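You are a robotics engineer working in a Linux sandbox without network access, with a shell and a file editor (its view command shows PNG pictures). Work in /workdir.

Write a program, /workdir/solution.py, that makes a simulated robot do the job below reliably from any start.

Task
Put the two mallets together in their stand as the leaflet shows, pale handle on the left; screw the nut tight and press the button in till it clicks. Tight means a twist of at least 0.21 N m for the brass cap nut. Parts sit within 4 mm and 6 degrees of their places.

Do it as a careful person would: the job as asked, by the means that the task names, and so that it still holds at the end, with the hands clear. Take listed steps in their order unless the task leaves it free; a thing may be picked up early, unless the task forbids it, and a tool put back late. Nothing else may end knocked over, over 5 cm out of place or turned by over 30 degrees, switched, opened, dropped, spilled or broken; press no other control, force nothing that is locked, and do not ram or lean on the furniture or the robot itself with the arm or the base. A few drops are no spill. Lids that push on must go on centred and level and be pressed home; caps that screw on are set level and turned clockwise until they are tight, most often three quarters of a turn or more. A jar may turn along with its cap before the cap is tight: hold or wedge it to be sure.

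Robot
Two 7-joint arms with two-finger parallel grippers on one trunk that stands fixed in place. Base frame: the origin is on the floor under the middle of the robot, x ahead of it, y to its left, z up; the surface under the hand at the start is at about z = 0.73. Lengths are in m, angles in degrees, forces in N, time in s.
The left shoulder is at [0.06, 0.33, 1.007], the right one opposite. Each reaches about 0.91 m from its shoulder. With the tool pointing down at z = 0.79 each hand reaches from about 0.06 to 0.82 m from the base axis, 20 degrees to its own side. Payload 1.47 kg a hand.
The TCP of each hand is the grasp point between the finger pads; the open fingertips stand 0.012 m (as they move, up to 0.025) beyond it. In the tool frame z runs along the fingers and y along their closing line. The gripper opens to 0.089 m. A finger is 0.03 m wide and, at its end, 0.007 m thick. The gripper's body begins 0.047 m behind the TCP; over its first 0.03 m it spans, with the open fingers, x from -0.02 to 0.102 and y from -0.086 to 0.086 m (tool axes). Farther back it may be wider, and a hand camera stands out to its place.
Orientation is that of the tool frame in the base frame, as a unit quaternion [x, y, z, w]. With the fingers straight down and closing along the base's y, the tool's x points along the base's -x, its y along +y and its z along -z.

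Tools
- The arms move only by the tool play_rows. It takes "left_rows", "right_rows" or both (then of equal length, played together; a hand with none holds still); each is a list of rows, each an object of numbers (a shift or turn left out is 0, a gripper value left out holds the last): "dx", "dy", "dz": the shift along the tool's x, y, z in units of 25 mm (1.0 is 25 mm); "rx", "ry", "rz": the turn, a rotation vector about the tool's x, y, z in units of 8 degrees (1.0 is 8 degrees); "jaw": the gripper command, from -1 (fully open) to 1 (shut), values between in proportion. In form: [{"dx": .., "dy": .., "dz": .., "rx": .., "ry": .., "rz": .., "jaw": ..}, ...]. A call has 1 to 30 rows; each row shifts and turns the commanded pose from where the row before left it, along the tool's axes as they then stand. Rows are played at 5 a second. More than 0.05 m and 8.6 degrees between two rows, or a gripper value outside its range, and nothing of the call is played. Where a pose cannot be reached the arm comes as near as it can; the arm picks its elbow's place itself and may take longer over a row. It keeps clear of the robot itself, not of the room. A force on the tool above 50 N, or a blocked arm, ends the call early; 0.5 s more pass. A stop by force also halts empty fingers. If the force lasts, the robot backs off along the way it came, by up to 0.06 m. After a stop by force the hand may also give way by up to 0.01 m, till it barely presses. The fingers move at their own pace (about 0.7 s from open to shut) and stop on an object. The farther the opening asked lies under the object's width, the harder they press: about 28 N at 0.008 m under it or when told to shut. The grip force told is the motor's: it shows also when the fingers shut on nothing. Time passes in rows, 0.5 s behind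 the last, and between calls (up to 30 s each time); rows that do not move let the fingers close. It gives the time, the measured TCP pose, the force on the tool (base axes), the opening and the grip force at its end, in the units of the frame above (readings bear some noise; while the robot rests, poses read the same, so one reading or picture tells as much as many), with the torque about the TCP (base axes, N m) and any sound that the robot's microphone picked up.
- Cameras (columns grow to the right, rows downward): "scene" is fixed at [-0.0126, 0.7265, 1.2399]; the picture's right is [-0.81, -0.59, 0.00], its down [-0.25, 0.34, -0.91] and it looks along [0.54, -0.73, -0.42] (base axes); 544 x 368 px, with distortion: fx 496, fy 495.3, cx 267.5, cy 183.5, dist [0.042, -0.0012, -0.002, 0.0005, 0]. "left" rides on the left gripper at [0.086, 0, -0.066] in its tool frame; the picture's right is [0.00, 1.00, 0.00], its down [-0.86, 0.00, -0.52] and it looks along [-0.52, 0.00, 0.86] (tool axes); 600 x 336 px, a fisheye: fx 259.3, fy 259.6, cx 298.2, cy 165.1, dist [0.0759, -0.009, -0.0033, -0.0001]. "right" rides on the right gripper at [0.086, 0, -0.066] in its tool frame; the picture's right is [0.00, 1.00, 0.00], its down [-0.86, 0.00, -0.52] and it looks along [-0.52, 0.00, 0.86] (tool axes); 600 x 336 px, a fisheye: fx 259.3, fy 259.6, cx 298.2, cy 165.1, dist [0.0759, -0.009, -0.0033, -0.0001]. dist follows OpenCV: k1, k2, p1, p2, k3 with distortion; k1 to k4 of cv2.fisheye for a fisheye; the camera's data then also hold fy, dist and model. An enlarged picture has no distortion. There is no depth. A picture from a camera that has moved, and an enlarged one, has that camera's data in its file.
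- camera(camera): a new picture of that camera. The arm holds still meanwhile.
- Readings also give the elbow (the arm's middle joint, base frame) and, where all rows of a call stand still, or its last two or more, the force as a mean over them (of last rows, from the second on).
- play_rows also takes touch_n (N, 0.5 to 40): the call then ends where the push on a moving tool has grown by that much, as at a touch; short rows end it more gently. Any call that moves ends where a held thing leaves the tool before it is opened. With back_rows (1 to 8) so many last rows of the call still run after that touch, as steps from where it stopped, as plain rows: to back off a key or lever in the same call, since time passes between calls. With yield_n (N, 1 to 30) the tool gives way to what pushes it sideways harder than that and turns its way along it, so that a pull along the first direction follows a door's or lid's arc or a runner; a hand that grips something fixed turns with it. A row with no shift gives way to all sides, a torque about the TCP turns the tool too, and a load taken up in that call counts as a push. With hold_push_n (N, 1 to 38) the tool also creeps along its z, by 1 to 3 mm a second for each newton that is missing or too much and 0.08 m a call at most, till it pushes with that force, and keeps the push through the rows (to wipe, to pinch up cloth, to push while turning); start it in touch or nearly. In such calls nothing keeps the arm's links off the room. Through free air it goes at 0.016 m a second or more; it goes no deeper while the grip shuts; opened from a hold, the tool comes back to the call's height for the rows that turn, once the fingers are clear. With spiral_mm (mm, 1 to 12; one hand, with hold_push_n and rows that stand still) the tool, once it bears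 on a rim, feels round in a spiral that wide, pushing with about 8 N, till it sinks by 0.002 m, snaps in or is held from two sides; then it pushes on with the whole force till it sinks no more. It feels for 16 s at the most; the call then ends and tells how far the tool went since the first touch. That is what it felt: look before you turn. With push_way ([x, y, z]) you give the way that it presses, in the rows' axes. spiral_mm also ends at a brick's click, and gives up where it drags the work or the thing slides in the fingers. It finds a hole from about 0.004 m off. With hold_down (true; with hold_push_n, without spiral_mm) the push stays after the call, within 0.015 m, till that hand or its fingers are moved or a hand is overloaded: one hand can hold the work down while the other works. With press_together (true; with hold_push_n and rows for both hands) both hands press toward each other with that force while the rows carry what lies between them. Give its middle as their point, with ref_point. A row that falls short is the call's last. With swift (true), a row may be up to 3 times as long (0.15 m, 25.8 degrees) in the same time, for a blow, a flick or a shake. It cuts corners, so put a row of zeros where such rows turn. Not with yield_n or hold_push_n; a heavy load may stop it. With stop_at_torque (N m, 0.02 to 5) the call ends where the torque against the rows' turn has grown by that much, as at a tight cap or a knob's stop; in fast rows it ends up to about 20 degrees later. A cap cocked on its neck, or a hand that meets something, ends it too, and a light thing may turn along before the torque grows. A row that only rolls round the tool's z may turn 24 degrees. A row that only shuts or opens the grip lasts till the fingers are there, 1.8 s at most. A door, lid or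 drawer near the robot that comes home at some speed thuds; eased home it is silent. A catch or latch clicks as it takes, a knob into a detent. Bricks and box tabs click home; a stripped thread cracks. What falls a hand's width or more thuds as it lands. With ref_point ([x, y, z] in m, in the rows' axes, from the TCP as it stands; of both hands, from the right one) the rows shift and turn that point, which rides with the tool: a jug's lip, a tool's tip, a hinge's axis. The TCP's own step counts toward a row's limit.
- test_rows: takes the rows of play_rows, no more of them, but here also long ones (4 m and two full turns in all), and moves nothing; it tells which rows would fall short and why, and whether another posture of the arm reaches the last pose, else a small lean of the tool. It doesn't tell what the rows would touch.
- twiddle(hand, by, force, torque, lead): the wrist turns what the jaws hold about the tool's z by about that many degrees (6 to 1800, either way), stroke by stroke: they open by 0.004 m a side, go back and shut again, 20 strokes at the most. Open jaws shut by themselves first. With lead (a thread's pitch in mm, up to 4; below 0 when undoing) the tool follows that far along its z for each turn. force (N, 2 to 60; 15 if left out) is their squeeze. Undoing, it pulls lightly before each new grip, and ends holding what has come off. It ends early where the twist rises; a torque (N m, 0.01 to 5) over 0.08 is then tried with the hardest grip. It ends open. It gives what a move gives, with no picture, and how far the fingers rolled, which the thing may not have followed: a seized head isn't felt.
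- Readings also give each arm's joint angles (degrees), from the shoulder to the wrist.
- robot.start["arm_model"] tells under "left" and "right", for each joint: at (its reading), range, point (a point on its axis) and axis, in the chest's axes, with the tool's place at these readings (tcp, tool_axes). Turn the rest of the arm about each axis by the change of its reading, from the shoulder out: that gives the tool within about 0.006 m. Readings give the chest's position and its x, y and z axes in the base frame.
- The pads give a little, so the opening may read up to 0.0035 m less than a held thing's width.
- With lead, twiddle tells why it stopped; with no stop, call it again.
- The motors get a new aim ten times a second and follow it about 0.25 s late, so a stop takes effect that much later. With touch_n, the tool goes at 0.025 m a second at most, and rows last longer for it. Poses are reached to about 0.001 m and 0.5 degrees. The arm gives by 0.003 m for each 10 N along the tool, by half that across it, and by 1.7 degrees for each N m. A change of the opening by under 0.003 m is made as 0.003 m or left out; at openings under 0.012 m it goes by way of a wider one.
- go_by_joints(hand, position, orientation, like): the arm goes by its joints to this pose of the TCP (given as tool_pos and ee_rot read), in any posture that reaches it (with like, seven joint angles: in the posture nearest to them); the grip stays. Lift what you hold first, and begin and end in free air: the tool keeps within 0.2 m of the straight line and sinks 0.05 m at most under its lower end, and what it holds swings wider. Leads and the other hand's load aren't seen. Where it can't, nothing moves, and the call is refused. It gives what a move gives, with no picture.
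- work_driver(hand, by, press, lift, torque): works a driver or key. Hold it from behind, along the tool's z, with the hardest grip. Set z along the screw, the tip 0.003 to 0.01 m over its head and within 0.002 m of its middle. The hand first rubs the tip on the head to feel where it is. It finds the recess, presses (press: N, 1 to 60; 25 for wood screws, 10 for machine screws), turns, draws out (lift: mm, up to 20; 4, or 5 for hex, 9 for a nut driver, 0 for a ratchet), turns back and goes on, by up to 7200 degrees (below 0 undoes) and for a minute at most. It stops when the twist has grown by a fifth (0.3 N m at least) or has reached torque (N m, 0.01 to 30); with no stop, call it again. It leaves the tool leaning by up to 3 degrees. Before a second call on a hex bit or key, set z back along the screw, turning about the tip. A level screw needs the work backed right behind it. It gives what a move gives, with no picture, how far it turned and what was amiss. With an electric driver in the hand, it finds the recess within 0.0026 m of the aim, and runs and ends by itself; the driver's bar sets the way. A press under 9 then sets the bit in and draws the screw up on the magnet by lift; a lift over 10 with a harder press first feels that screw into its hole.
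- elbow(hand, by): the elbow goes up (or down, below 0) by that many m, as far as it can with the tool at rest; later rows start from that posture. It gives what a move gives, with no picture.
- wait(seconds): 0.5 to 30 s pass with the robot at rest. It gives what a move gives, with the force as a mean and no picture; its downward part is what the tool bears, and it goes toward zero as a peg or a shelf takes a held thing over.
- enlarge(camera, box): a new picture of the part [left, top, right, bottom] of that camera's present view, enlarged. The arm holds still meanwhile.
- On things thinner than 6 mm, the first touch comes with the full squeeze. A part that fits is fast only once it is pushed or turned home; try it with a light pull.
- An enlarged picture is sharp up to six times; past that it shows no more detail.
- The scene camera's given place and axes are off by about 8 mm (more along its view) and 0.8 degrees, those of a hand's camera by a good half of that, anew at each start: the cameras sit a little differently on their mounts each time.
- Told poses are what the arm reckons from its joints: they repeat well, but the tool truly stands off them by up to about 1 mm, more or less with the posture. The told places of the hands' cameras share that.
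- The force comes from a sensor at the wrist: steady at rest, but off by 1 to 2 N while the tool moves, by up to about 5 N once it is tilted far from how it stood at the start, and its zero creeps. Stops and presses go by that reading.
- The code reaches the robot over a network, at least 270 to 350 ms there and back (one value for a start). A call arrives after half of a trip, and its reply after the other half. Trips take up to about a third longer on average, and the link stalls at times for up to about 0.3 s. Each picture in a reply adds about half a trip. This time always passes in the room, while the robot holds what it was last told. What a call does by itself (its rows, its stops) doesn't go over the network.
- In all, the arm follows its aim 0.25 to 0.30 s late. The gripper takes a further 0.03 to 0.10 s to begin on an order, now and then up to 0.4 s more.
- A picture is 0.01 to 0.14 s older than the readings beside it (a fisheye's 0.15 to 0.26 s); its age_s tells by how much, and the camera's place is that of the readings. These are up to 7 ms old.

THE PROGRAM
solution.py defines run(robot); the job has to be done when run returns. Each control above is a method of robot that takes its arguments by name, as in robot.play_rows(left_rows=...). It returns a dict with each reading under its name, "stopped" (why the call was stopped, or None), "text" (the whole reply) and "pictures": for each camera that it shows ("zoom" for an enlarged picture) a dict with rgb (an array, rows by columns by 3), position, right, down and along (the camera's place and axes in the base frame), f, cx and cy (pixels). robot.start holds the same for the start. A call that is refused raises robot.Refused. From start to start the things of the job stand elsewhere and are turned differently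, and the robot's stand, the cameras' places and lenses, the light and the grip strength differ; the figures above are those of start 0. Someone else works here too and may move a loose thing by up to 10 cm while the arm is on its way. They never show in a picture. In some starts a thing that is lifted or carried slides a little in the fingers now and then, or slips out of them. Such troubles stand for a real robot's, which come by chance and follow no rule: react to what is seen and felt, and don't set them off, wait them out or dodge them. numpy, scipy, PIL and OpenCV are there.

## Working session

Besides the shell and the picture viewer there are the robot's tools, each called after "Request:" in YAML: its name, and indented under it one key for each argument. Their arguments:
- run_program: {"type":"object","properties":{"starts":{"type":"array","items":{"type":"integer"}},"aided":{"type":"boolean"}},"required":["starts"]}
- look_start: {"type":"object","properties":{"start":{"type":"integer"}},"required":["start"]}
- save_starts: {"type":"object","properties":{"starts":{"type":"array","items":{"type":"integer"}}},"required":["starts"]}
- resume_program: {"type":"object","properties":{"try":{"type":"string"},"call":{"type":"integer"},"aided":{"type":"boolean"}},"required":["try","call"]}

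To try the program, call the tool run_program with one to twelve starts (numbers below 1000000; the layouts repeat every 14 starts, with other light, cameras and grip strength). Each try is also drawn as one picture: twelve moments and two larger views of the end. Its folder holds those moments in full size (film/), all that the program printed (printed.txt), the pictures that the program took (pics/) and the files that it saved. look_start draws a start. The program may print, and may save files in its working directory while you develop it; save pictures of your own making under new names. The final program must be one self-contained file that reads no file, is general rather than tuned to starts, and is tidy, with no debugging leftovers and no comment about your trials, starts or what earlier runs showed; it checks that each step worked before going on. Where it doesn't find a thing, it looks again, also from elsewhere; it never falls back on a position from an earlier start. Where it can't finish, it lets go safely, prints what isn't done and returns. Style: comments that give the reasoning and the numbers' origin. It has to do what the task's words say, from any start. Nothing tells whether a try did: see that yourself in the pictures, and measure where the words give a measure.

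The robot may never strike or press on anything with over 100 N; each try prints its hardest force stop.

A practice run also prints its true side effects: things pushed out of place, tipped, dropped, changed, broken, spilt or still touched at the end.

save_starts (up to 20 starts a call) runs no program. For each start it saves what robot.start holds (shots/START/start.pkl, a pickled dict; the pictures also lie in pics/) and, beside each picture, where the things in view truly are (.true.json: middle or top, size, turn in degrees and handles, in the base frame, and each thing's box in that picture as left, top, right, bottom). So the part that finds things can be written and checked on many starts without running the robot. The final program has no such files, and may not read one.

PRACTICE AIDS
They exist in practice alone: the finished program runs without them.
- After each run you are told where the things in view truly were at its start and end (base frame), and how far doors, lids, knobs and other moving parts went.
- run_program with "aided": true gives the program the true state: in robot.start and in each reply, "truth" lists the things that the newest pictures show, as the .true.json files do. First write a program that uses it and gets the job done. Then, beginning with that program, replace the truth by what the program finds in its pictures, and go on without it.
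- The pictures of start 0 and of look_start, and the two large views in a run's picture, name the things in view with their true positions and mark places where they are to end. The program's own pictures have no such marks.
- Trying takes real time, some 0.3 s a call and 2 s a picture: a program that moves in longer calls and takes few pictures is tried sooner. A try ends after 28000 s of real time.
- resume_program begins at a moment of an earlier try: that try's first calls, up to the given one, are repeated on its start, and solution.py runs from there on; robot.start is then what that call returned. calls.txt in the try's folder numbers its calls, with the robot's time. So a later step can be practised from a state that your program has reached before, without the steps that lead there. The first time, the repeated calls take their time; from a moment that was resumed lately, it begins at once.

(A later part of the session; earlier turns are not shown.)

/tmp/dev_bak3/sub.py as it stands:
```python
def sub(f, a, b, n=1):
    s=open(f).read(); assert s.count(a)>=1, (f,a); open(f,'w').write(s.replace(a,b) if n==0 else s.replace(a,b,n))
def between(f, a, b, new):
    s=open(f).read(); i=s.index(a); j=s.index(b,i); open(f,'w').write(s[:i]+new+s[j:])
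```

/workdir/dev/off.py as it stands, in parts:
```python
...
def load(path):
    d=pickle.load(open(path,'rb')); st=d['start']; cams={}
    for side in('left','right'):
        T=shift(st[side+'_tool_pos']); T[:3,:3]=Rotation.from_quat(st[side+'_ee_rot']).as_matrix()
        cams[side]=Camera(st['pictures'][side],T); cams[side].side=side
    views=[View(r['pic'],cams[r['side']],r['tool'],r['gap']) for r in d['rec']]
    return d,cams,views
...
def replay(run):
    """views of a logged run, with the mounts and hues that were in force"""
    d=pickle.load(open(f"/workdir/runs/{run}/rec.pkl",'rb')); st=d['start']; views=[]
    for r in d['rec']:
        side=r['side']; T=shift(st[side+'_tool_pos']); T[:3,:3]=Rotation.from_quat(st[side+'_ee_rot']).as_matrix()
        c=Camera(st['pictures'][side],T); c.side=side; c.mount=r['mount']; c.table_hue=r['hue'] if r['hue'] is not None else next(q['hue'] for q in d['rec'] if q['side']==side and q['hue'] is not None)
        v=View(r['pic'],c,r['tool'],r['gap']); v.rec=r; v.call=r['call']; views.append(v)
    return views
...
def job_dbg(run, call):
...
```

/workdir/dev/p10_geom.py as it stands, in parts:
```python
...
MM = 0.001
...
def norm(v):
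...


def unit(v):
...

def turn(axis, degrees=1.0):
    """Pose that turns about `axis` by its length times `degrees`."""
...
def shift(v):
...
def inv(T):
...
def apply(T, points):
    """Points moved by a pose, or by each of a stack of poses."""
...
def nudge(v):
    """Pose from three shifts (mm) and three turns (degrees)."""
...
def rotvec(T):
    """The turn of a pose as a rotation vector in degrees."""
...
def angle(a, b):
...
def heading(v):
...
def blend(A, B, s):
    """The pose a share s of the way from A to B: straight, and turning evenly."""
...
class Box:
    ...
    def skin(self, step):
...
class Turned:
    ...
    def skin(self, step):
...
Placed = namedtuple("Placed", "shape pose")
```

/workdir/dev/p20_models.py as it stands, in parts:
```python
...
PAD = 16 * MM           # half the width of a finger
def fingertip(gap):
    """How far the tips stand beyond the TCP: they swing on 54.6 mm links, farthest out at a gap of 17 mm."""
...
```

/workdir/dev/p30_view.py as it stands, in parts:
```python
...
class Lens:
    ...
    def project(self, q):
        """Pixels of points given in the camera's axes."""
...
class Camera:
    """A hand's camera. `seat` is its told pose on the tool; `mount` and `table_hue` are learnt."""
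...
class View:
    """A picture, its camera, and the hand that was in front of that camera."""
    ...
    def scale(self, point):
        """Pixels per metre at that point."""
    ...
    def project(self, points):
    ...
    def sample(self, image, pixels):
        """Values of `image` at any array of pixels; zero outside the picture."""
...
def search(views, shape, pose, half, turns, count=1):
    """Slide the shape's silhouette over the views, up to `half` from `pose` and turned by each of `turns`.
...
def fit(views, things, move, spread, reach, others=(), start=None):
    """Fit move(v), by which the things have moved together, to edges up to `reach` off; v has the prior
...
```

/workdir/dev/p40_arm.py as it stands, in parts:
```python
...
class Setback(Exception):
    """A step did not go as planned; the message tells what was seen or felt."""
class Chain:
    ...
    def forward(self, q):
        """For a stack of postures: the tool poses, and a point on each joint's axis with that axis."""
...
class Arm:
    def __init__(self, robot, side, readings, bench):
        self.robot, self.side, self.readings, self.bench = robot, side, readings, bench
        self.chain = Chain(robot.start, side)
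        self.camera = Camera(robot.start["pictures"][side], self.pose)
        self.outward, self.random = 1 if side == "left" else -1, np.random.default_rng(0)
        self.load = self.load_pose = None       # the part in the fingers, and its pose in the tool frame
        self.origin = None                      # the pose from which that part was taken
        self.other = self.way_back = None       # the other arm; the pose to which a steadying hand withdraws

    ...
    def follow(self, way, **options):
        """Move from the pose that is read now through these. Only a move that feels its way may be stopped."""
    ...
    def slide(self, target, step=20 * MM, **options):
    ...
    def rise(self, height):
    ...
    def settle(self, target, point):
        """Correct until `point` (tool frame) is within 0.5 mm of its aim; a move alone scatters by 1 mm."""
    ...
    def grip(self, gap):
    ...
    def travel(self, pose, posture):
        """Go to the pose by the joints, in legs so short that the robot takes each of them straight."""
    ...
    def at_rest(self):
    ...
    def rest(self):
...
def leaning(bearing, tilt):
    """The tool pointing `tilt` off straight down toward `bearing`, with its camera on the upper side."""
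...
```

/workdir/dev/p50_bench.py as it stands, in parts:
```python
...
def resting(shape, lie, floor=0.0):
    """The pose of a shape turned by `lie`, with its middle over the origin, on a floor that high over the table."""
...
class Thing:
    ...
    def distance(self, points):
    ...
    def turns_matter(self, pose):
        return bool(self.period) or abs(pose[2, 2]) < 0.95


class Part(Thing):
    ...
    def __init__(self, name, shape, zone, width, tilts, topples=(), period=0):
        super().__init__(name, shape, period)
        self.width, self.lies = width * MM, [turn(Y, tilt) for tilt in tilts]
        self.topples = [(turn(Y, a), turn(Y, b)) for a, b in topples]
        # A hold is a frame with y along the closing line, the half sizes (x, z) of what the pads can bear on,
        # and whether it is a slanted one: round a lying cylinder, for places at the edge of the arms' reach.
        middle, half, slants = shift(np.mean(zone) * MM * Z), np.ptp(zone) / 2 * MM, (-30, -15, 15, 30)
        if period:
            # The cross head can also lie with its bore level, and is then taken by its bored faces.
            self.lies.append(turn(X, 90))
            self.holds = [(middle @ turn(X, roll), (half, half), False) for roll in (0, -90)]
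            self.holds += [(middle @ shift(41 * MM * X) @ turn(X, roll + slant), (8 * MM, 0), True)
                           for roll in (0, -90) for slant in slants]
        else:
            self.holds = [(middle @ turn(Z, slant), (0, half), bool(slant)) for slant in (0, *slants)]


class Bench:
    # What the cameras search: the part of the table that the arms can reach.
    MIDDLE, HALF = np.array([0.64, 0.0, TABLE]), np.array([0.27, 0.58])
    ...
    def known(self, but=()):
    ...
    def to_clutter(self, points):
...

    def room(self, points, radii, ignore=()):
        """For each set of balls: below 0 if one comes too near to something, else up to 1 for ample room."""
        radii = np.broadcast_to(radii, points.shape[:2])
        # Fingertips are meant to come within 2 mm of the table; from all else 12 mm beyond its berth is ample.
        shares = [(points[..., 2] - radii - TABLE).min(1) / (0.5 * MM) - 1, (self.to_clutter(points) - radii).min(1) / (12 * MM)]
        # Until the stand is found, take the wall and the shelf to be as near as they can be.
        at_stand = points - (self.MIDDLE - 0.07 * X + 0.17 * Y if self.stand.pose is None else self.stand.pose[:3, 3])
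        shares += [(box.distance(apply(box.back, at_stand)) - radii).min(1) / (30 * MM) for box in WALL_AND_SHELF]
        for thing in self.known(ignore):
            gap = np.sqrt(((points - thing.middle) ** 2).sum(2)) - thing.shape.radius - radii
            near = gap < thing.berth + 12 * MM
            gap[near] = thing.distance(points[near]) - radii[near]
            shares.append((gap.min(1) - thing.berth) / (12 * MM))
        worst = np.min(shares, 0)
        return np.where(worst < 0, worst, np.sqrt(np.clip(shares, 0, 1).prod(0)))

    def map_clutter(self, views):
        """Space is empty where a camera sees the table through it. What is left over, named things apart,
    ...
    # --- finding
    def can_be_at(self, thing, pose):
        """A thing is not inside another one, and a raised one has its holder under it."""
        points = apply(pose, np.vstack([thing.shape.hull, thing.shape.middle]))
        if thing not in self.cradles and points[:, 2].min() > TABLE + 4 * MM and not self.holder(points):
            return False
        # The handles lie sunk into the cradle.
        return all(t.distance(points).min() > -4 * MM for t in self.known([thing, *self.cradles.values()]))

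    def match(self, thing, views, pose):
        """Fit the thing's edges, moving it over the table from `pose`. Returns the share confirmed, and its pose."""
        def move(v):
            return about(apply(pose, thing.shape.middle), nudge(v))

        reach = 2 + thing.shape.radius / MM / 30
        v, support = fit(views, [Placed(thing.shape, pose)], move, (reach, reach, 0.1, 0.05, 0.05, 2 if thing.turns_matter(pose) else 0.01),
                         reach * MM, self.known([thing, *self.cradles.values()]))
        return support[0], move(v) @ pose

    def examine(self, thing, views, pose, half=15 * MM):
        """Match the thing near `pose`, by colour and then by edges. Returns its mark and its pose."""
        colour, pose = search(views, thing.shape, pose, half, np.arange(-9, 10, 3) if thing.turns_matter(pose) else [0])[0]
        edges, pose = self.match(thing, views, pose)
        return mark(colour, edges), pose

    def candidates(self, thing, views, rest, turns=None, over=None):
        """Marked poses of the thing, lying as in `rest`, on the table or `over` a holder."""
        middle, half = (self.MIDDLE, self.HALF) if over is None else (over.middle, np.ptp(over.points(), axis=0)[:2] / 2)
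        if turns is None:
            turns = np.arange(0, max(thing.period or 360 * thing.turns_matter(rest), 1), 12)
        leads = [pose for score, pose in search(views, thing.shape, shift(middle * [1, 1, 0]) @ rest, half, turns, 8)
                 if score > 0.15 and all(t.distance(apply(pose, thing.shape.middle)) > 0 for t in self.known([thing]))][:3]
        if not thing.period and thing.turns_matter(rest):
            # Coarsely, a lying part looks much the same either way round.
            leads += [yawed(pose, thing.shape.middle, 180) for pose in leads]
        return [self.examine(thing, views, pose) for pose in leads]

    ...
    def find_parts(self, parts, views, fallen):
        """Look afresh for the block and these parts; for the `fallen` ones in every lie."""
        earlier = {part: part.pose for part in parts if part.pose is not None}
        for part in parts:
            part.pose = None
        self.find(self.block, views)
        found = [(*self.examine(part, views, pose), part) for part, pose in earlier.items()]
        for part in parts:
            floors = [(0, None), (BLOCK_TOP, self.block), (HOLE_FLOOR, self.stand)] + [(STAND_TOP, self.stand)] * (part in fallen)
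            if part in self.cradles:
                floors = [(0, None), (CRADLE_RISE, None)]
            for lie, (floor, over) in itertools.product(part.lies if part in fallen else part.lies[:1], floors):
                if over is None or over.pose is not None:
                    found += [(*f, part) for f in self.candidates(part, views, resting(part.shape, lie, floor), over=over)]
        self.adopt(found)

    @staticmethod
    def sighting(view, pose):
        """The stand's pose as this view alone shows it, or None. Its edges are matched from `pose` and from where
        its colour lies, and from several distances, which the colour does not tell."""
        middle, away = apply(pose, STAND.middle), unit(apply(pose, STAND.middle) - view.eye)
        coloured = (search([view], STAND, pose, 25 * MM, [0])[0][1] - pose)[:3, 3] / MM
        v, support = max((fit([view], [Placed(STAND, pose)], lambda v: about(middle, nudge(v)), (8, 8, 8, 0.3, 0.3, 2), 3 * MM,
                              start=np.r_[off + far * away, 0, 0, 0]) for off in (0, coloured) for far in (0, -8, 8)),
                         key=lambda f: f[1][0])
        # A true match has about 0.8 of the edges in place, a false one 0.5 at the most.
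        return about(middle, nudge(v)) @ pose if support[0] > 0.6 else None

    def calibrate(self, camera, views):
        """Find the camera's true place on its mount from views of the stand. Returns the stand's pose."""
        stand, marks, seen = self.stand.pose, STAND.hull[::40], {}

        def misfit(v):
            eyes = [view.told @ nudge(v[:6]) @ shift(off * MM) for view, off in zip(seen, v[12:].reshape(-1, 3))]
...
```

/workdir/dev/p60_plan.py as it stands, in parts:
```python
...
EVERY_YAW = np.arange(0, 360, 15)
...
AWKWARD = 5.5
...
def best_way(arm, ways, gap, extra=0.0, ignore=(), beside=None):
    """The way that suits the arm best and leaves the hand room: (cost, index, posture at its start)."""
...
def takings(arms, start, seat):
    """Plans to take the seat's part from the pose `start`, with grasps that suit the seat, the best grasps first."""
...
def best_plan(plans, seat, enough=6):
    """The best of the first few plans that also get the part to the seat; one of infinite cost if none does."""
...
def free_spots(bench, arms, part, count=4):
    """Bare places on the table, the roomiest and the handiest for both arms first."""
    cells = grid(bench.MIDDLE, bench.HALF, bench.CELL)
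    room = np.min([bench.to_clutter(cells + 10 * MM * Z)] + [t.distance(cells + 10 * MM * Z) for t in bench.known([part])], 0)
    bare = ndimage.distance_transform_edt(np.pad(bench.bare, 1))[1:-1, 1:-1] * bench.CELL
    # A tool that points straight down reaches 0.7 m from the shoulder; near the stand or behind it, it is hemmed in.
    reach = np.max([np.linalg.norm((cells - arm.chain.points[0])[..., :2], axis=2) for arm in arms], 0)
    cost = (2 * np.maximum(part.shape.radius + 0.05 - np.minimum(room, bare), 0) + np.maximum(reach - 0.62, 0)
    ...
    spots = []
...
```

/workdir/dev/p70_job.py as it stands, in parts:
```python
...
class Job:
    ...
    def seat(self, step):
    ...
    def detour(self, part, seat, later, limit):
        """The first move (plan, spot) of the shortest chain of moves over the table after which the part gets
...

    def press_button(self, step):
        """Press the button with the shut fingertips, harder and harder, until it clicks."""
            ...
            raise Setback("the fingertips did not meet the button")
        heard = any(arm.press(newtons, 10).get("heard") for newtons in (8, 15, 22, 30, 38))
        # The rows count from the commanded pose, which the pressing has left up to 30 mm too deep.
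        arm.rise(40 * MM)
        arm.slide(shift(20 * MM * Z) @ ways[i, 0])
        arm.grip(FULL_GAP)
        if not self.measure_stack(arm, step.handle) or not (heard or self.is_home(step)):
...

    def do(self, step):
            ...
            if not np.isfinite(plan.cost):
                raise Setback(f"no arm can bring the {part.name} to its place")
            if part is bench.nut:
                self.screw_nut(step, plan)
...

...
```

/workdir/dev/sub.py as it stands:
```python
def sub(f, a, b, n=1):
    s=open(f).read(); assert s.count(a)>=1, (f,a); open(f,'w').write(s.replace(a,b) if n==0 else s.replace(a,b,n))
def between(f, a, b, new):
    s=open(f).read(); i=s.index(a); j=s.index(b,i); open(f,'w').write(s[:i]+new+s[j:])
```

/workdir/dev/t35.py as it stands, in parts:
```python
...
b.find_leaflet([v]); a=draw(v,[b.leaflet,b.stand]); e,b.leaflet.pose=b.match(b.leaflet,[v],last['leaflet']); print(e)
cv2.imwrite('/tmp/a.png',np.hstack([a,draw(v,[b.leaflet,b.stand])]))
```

```bash
cd /workdir/dev; python3 - <<'E'
from sub import *
f='p40_arm.py'
between(f,'    def steps_to','    def rise(self','''    def slide(self, target, step=20 * MM, **options):
        start = self.pose
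        far, degrees = norm(target[:3, 3] - start[:3, 3]), norm(rotvec(inv(start) @ target))
        count = max(1, int(np.ceil(max(far / step, degrees / 6))))
        return self.follow([blend(start, target, (i + 1) / count) for i in range(count)], **options)

''')
between(f,'            way = self.chain.forward(np.linspace(self.q, posture, 2','            return not self.follow','''            # A row may go 50 mm and 8.6 degrees; the model's error needs some of that.
            way = self.chain.forward(np.linspace(self.q, posture, 41))[0]
            longest = max(max(norm(T[:3, 3]) / 0.035, norm(rotvec(T)) / 6) for T in np.linalg.inv(way[:-1]) @ way[1:])
            way = self.chain.forward(np.linspace(self.q, posture, int(40 * longest) + 2))[0]
''')
E
cd ..; grep "MARKS.*ferrule\|EXAMINE.*ferr\|ferrule (\|SETBACK\|INJECTED" runs/026_start14/log.txt | tail -22 | sed 's/array//' | cut -c1-230; cd dev; cat > t37.py <<'E'
from off import *
run,name,lo=sys.argv[1],sys.argv[2],int(sys.argv[3])
d=pickle.load(open(f"/workdir/runs/{run}/rec.pkl",'rb')); st=d['start']; ims=[]
P=np.array(eval(sys.argv[4]))
for r in d['rec']:
    if r['call']<lo or len(ims)>=8: continue
    side=r['side']; T=shift(st[side+'_tool_pos']); T[:3,:3]=Rotation.from_quat(st[side+'_ee_rot']).as_matrix(); c=Camera(st['pictures'][side],T); c.mount,c.table_hue=r['mount'],r['hue']
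    v=View(r['pic'],c,r['tool'],r['gap']); u=v.project(P); h=.05*v.scale(P)
    if v.sample(v.free,u[None])[0]<.5: continue
    im=cv2.getRectSubPix(np.asarray(r['pic']['rgb'])[...,::-1].astype(np.uint8),(int(2*h),int(2*h)),tuple(map(float,u))); im=cv2.resize(im,(200,200),interpolation=cv2.INTER_CUBIC); cv2.putText(im,str(r['call']),(2,14),0,.5,(255,255,255)); ims.append(im)
    t=[x for x in r['truth'].get(name,[]) if norm(np.array(x['centre'])-P)<.01]
print(t); cv2.imwrite('/tmp/a.png',np.hstack(ims))
E
timeout 200 python3 t37.py 026_start14 'brass ferrule' 300 '[0.569,-0.227,0.746]'; cp /tmp/a.png /tmp/b.png; timeout 200 python3 t37.py 026_start17 'brass cap nut' 500 '[0.574,-0.137,0.745]'; python3 -c "
import cv2,numpy as np
a,b=cv2.imread('/tmp/a.png'),cv2.imread('/tmp/b.png'); w=min(a.shape[1],b.shape[1],1200); cv2.imwrite('/tmp/a.png',np.vstack([b[:,:w],a[:,:w]]))"
```

```text
[223 534s cpu203]    MARKS [('button', 1.62, True), ('button', 1.62, False), ('cross head', 1.51, True), ('cross head', 1.49, False), ('cap nut', 1.49, True), ('cap nut', 1.49, False), ('dark head', 1.36, True), ('dark head', 1.35
[223 534s cpu205]     first ferrule (([ 0.5693, -0.2265,  0.746 ]), 14, 90, ' truth-err [ 0.3  0.5 -0. ] tilt 47')
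[223 534s cpu205]     second ferrule (([ 0.52  , -0.1631,  0.7568]), 0, 0, ' truth-err [ 0.  -0.1 -0.2] tilt 0')
[228 565s cpu206]    EXAMINE first ferrule mark 0.60 (c0.30 e0.30) moved [ 0.7 -0.5 -0.6]  truth-err [ 1.   0.  -0.6] tilt 47
[228 565s cpu206] < SETBACK reach_for the first ferrule is not where it was seen
[253 609s cpu227]    MARKS [('button', 1.6, True), ('button', 1.59, False), ('cross head', 1.53, True), ('cap nut', 1.51, True), ('cap nut', 1.51, False), ('cross head', 1.5, False), ('dark head', 1.37, True), ('dark head', 1.36, 
[265 646s cpu264]    MARKS [('button', 1.53, True), ('button', 1.52, False), ('cross head', 1.51, True), ('cross head', 1.49, False), ('cap nut', 1.45, True), ('cap nut', 1.45, False), ('dark head', 1.33, True), ('dark head', 1.32
[265 646s cpu269]     first ferrule (([ 0.52  , -0.1631,  0.7569]), 0, 0, ' truth-err [ 0.  -0.1 -0.1] tilt 0')
[271 686s cpu278]    EXAMINE first ferrule mark 1.26 (c0.45 e0.89) moved [-0.4 -0.1  0.1]  truth-err [-0.4 -0.2  0. ] tilt 0
[286 712s cpu282] < SETBACK do the second ferrule was not found
[311 765s cpu309]    MARKS [('button', 1.61, True), ('button', 1.61, False), ('cross head', 1.52, True), ('dark head', 1.51, True), ('cap nut', 1.5, True), ('cap nut', 1.5, False), ('dark head', 1.5, False), ('cross head', 1.5, Fa
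[323 799s cpu336]    MARKS [('button', 1.52, True), ('button', 1.52, False), ('cross head', 1.51, True), ('cross head', 1.47, False), ('cap nut', 1.44, True), ('cap nut', 1.44, False), ('dark head', 1.33, True), ('dark head', 1.33
[323 799s cpu340]     first ferrule (([0.6254, 0.13  , 0.8636]), 90, 0, ' truth-err [ 0.4  1.  -1.4] tilt 0')
[323 799s cpu340] < SETBACK do the second ferrule was not found
[346 870s cpu361]    MARKS [('button', 1.59, True), ('button', 1.59, False), ('cross head', 1.51, True), ('cap nut', 1.49, True), ('cap nut', 1.49, False), ('cross head', 1.49, False), ('dark head', 1.37, True), ('dark head', 1.37
[358 903s cpu397]    MARKS [('button', 1.49, True), ('button', 1.48, False), ('cross head', 1.48, True), ('cross head', 1.45, False), ('cap nut', 1.37, True), ('cap nut', 1.37, False), ('dark head', 1.31, True), ('dark head', 1.3,
[358 903s cpu401]     first ferrule (([0.6257, 0.1299, 0.8637]), 90, 0, ' truth-err [ 0.7  0.9 -1.3] tilt 0')
[358 903s cpu401] < SETBACK do the second ferrule was not found
[381 976s cpu422]    MARKS [('button', 1.59, True), ('button', 1.59, False), ('dark head', 1.51, True), ('dark head', 1.51, False), ('cross head', 1.51, True), ('cap nut', 1.49, True), ('cap nut', 1.48, False), ('cross head', 1.48
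[393 1012s cpu450]    MARKS [('button', 1.53, True), ('button', 1.52, False), ('cross head', 1.51, True), ('cross head', 1.48, False), ('cap nut', 1.46, True), ('cap nut', 1.45, False), ('dark head', 1.34, True), ('dark head', 1.3
[393 1012s cpu453]     first ferrule (([0.6255, 0.13  , 0.8636]), 90, 0, ' truth-err [ 0.5  1.  -1.4] tilt 0')
[393 1012s cpu453] < SETBACK do the second ferrule was not found
[{'name': 'brass ferrule', 'centre': [0.569, -0.227, 0.746], 'size': [0.031, 0.031, 0.014], 'yaw': -99.0, 'tilt': 47, 'foot_top_z': [0.727, 0.766]}]
[{'name': 'brass cap nut', 'centre': [0.574, -0.137, 0.745], 'size': [0.029, 0.029, 0.016], 'yaw': 136.0, 'tilt': 90, 'foot_top_z': [0.729, 0.761]}]
```

View /tmp/a.png

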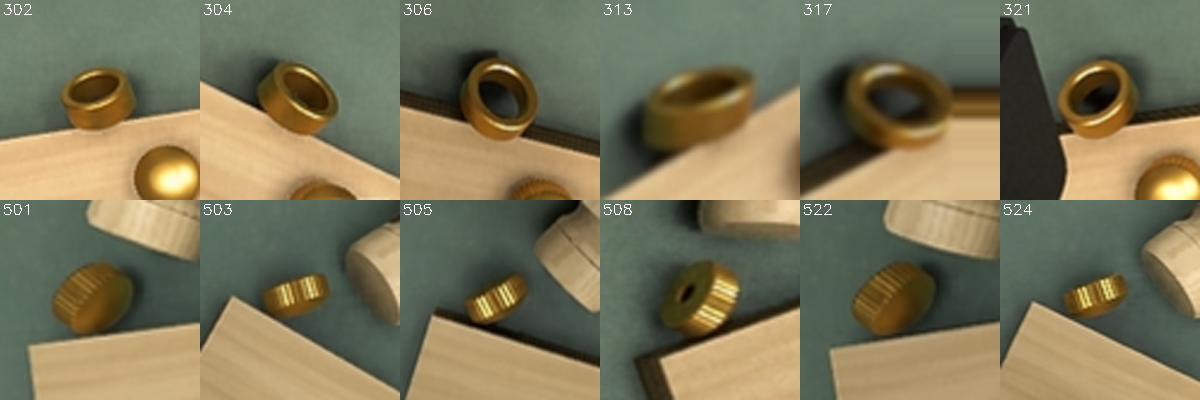

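```bash
cd /workdir/dev; sed -n 1,75p p10_geom.py; python3 - <<'E'
from sub import *
f='p50_bench.py'
sub(f,'''        return bool(self.period) or abs(pose[2, 2]) < 0.95
''','''        return bool(self.period) or abs(pose[2, 2]) < 0.99

    def is_propped(self, pose):
        return False
''')
sub(f,'''        # A hold is a frame''','''        # With one side propped up on something it can rest at other tilts: steps of 16 mm of that rise, up to 50.
        step = np.degrees(8 * MM / shape.radius)
        self.tilts = np.array(tilts)
        self.propped = [turn(Y, t) for t in np.arange(step, 180, step) if 0.5 < np.abs(t - self.tilts).min() / step < 3.5]
        # A hold is a frame''')
sub(f,'''for slant in (0, *slants)]
''','''for slant in (0, *slants)]

    def is_propped(self, pose):
        return np.abs(angle(pose[:3, 2], Z) - self.tilts).min() > 2
''')
between(f,'    def match(self','    def examine(self','''    def match(self, thing, views, pose):
        """Fit the thing's edges, moving it over the table from `pose`. Returns the share confirmed, and its pose."""
        def move(v):
            return frame @ nudge(v) @ inv(frame)

        # A propped part is also free to tilt, about its level y, and to rise with that.
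        frame = shift(apply(pose, thing.shape.middle)) @ turn(Z, heading(pose[:3, 1]) - 90)
        rise, tilt = (1, np.degrees(3 * MM / thing.shape.radius)) if thing.is_propped(pose) else (0.1, 0.05)
        reach = 2 + thing.shape.radius / MM / 30
        v, support = fit(views, [Placed(thing.shape, pose)], move, (reach, reach, rise, 0.05, tilt, 2 if thing.turns_matter(pose) else 0.01),
                         reach * MM, self.known([thing, *self.cradles.values()]))
        return support[0], move(v) @ pose

''')
sub(f,'''                 if score > 0.15 and all(t.distance(apply(pose, thing.shape.middle)) > 0 for t in self.known([thing]))][:3]
''','''                 if score > 0.15 and self.is_vacant(thing, pose)][:3]
''')
sub(f,'''    def can_be_at(self, thing, pose):
        """A thing is not inside another one, and a raised one has its holder under it."""
        points = apply(pose, np.vstack([thing.shape.hull, thing.shape.middle]))
''','''    def is_vacant(self, thing, pose):
        return all(t.distance(apply(pose, thing.shape.middle)) > 0 for t in self.known([thing, *self.cradles.values()]))

    def can_be_at(self, thing, pose):
        """A thing is not inside another one, a raised one has its holder under it, and a propped one a prop."""
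        points = apply(pose, np.vstack([thing.shape.skin(4 * MM), thing.shape.middle]))
        if thing.is_propped(pose) and self.clearance(points, [thing]).min() > 5 * MM:
            return False
''')
sub(f,'''    def room(self, points''','''    def clearance(self, points, but=()):
        """How far each point is from the nearest thing on the table."""
        return np.min([self.to_clutter(points)] + [t.distance(points) for t in self.known(but)], 0)

    def room(self, points''')
sub(f,'''        self.adopt(found)

    @staticmethod''','''        self.adopt(found)
        for part in fallen:
            part.pose = None
            own = sorted((f for f in found if f[2] is part and self.is_vacant(part, f[1])), key=lambda f: -f[0])
            self.adopt(own + self.propped_candidates(part, views, [apply(f[1], part.shape.middle) for f in own]))

    def propped_candidates(self, part, views, places):
        """(mark, pose, part) with the part leaning on something, at the first two places that lie apart."""
        found = []
        for place in places[:1] + [p for p in places if norm(p - places[0]) > part.shape.radius][:1]:
            leads = [search(views, part.shape, shift(place * [1, 1, 0]) @ resting(part.shape, lie), 12 * MM, np.arange(0, 360, 12))[0]
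                     for lie in part.propped]
            for _, pose in sorted(leads, key=lambda f: -f[0])[:4]:
                score, pose = self.examine(part, views, pose, 5 * MM)
                # With more freedom it matches a little better, even where the part lies flat.
                found.append((score - 0.08, pose, part))
        return found

    @staticmethod''')
f='p60_plan.py'
sub(f,"    room = np.min([bench.to_clutter(cells + 10 * MM * Z)] + [t.distance(cells + 10 * MM * Z) for t in bench.known([part])], 0)\n","    room = bench.clearance(cells + 10 * MM * Z, [part])\n")
f='p70_job.py'
between(f,'    def press_button(self','        heard = any','''    def touch(self, part, ways_on, ignore):
        """Set the shut fingertips down on the top of the part, in a posture from which they can go on by the
        vector `onward`. Returns the arm, and the pose from which it came down."""
        points = part.points()
        crown = points[points[:, 2] > points[:, 2].max() - 1.5 * MM].mean(0)
        options = list(itertools.product(EVERY_YAW, (0, 10, 20, 30)))
        # A leaning tool bears on the lower edge of its tips.
        ways = np.array([[shift(crown + off) @ leaning(yaw, tilt) @ shift([(PAD - 3 * MM) * bool(tilt), 0, -fingertip(0)])
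                          for off in (30 * MM * Z, 6 * MM * Z, -4 * MM * Z, onward)] for yaw, tilt in options])
        # The tips are longest along the tool's x, which helps with a part that rolls under them.
        costs = np.array([tilt / 10 + 2 * abs(unit(onward) @ turn(Z, yaw)[:3, 1]) for yaw, tilt in options])
        (cost, i, posture), arm = min(((best_way(arm, ways, 0, costs, [part, *ignore]), arm) for arm in self.arms),
                                      key=lambda f: f[0][0] + 0.5 * f[1].at_rest())
        if not np.isfinite(cost):
            raise Setback(f"no fingertips reach the {part.name}")
        arm.other.rest()
        arm.grip(0)
        arm.travel(ways[i, 0], posture)
        arm.settle(ways[i, 1], np.zeros(3))
        if not arm.slide(ways[i, 2], 1.5 * MM, touch_n=2.5):
            raise Setback(f"the fingertips did not meet the {part.name}")
        return arm, ways[i, 0]

    def draw_out(self, part):
        """Draw a part that the fingers cannot get round 30 mm toward open room, by its top."""
        steps = np.array([turn(Z, yaw)[:3, 0] for yaw in EVERY_YAW]) * 30 * MM
        room = sum(self.bench.clearance(part.points() + share * steps[:, None], [part]).min(1) for share in (0.3, 0.6, 1))
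        spots = free_spots(self.bench, self.arms, part, 1) or [self.bench.MIDDLE]
        step = steps[(room + 0.3 * steps @ unit((spots[0] - part.middle) * [1, 1, 0])).argmax()]
        arm, above = self.touch(part, step)
        part.pose = None
        arm.slide(shift(step) @ arm.pose, 3 * MM, hold_push_n=4, push_way=[float(v) for v in arm.pose[:3, :3].T @ -Z])
        arm.slide(shift(step) @ above)

    def press_button(self, step):
        """Press the button with the shut fingertips, harder and harder, until it clicks."""
        arm, above = self.touch(step.part, -9 * MM * Z, [self.bench.cross, step.handle])
''')
sub(f,'def touch(self, part, ways_on, ignore):','def touch(self, part, onward, ignore=()):')
sub(f,"        arm.slide(shift(20 * MM * Z) @ ways[i, 0])\n","        arm.slide(shift(10 * MM * Z) @ above)\n")
sub(f,'''                raise Setback(f"no arm can bring the {part.name} to its place")
''','''                if part not in self.mounted:
                    self.draw_out(part)
                raise Setback(f"no arm could take the {part.name} as it lay")
''')
E
cat > t38.py <<'E'
# re-run find_parts offline on the views of one take_stock: run call_from call_to dbg part
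from off import *
run,lo,hi,dbg=sys.argv[1],*map(int,sys.argv[2:5]); job,b,d=job_dbg(run,dbg)
D=pickle.load(open(f"/workdir/runs/{run}/rec.pkl",'rb')); views=[View(r['pic'],getattr(job,r['side']).camera,r['tool'],r['gap']) for r in D['rec'] if lo<=r['call']<=hi and r['pic']['f']<700]; truth=[r['truth'] for r in D['rec'] if r['call']<=hi][-1]; del D
part=[p for p in b.parts if p.name==sys.argv[5]][0]; part.pose=None; ad=b.adopt
def adopt(found):
    ad(found); print([(round(float(m),2),round(angle(p[:3,2],Z)),np.round(apply(p,t.shape.middle),3).tolist(),t.pose is p) for m,p,t in sorted(found,key=lambda f:-f[0]) if t is part][:6])
b.adopt=adopt; t=time.time(); b.find_parts([p for p in b.parts if p not in job.mounted],views,[part]); print(len(views),time.time()-t); b.map_clutter(views)
step=[s for s in job.steps if s.part is part][0]; seat=job.seat(step); plan=best_plan(takings(job.arms,part.pose,seat),seat); print(plan.cost)
if plan.cost>AWKWARD: m=job.detour(part,seat,contextlib.nullcontext,plan.cost-1); print(m and m[0].cost)
E
OMP_NUM_THREADS=1 timeout 280 python3 t38.py 026_start14 296 311 323 'second ferrule'; ls ../runs/026_start17/dbg*| tail -4
```

```text
import contextlib
import functools
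import itertools
from collections import Counter, namedtuple

import cv2
import numpy as np
from scipy import ndimage
from scipy.optimize import least_squares
from scipy.sparse.csgraph import shortest_path
from scipy.spatial import cKDTree
from scipy.spatial.transform import Rotation

# ---------------------------------------------------------------------------
# Geometry. A pose is a 4 x 4 matrix in the base frame; lengths are in metres.
# ---------------------------------------------------------------------------
MM = 0.001
X, Y, Z = np.eye(3)


def norm(v):
    return float(np.linalg.norm(v))


def unit(v):
    v = np.asarray(v, float)
    return v / np.maximum(np.linalg.norm(v, axis=-1, keepdims=True), 1e-12)


def turn(axis, degrees=1.0):
    """Pose that turns about `axis` by its length times `degrees`."""
    T = np.eye(4)
    T[:3, :3] = cv2.Rodrigues(np.radians(degrees) * np.asarray(axis, float))[0]
    return T


def shift(v):
    T = np.eye(4)
    T[:3, 3] = v
    return T


def inv(T):
    return np.linalg.inv(T)


def apply(T, points):
    """Points moved by a pose, or by each of a stack of poses."""
    return np.asarray(points, float) @ np.swapaxes(T[..., :3, :3], -1, -2) + (T[:3, 3] if T.ndim == 2 else T[:, None, :3, 3])


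def nudge(v):
    """Pose from three shifts (mm) and three turns (degrees)."""
    return shift(np.asarray(v[:3]) * MM) @ turn(v[3:6])


def rotvec(T):
    """The turn of a pose as a rotation vector in degrees."""
    return np.degrees(Rotation.from_matrix(T[:3, :3]).as_rotvec())


def angle(a, b):
    return float(np.degrees(np.arccos(np.clip(np.dot(unit(a), unit(b)), -1, 1))))


def heading(v):
    return float(np.degrees(np.arctan2(v[1], v[0])))


def wrap(degrees, period=360.0):
    return (degrees + period / 2) % period - period / 2


def align(a, b):
    """The smallest turn that takes direction a to direction b."""
[]
[(0.9, 0, [0.529, -0.261, 0.757], False), (0.88, 0, [0.568, -0.229, 0.737], False), (0.87, 90, [0.563, -0.228, 0.746], False), (0.87, 90, [0.564, -0.228, 0.746], False), (0.81, 90, [0.533, -0.253, 0.766], False), (0.79, 90, [0.533, -0.254, 0.766], False)]
[(1.38, 129, [0.569, -0.226, 0.745], True), (1.38, 47, [0.569, -0.226, 0.746], False), (1.19, 127, [0.569, -0.226, 0.746], False), (1.04, 15, [0.568, -0.227, 0.743], False), (0.99, 48, [0.529, -0.262, 0.747], False), (0.88, 0, [0.568, -0.229, 0.737], False)]
5 25.623644590377808
inf
6.039698659444604
../runs/026_start17/dbg0531.pkl
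../runs/026_start17/dbg0552.pkl
../runs/026_start17/dbg0573.pkl
../runs/026_start17/dbg0594.pkl
```

```bash
cd /workdir; ls; wc -l dev/p*.py; cat mk.sh; ls runs | tail -20
```

```text
__pycache__
dev
lg.sh
m.png
m2.png
mk.sh
montage.py
pics
pr.sh
runs
shots
solution.py
start0
   211 dev/p10_geom.py
    87 dev/p20_models.py
   274 dev/p30_view.py
   363 dev/p40_arm.py
   331 dev/p50_bench.py
   176 dev/p60_plan.py
   577 dev/p70_job.py
  2019 total
#!/bin/bash
cd /workdir/dev; cat p[0-9][0-9]_*.py "$@" > ../solution.py; python3 -m py_compile ../solution.py
022_start1
023_start1
024_start2
024_start3
024_start4
024_start5
025_start0
025_start10
025_start11
025_start13
025_start6
025_start7
025_start8
025_start9
026_start14
026_start15
026_start16
026_start17
026_start18
026_start20
```

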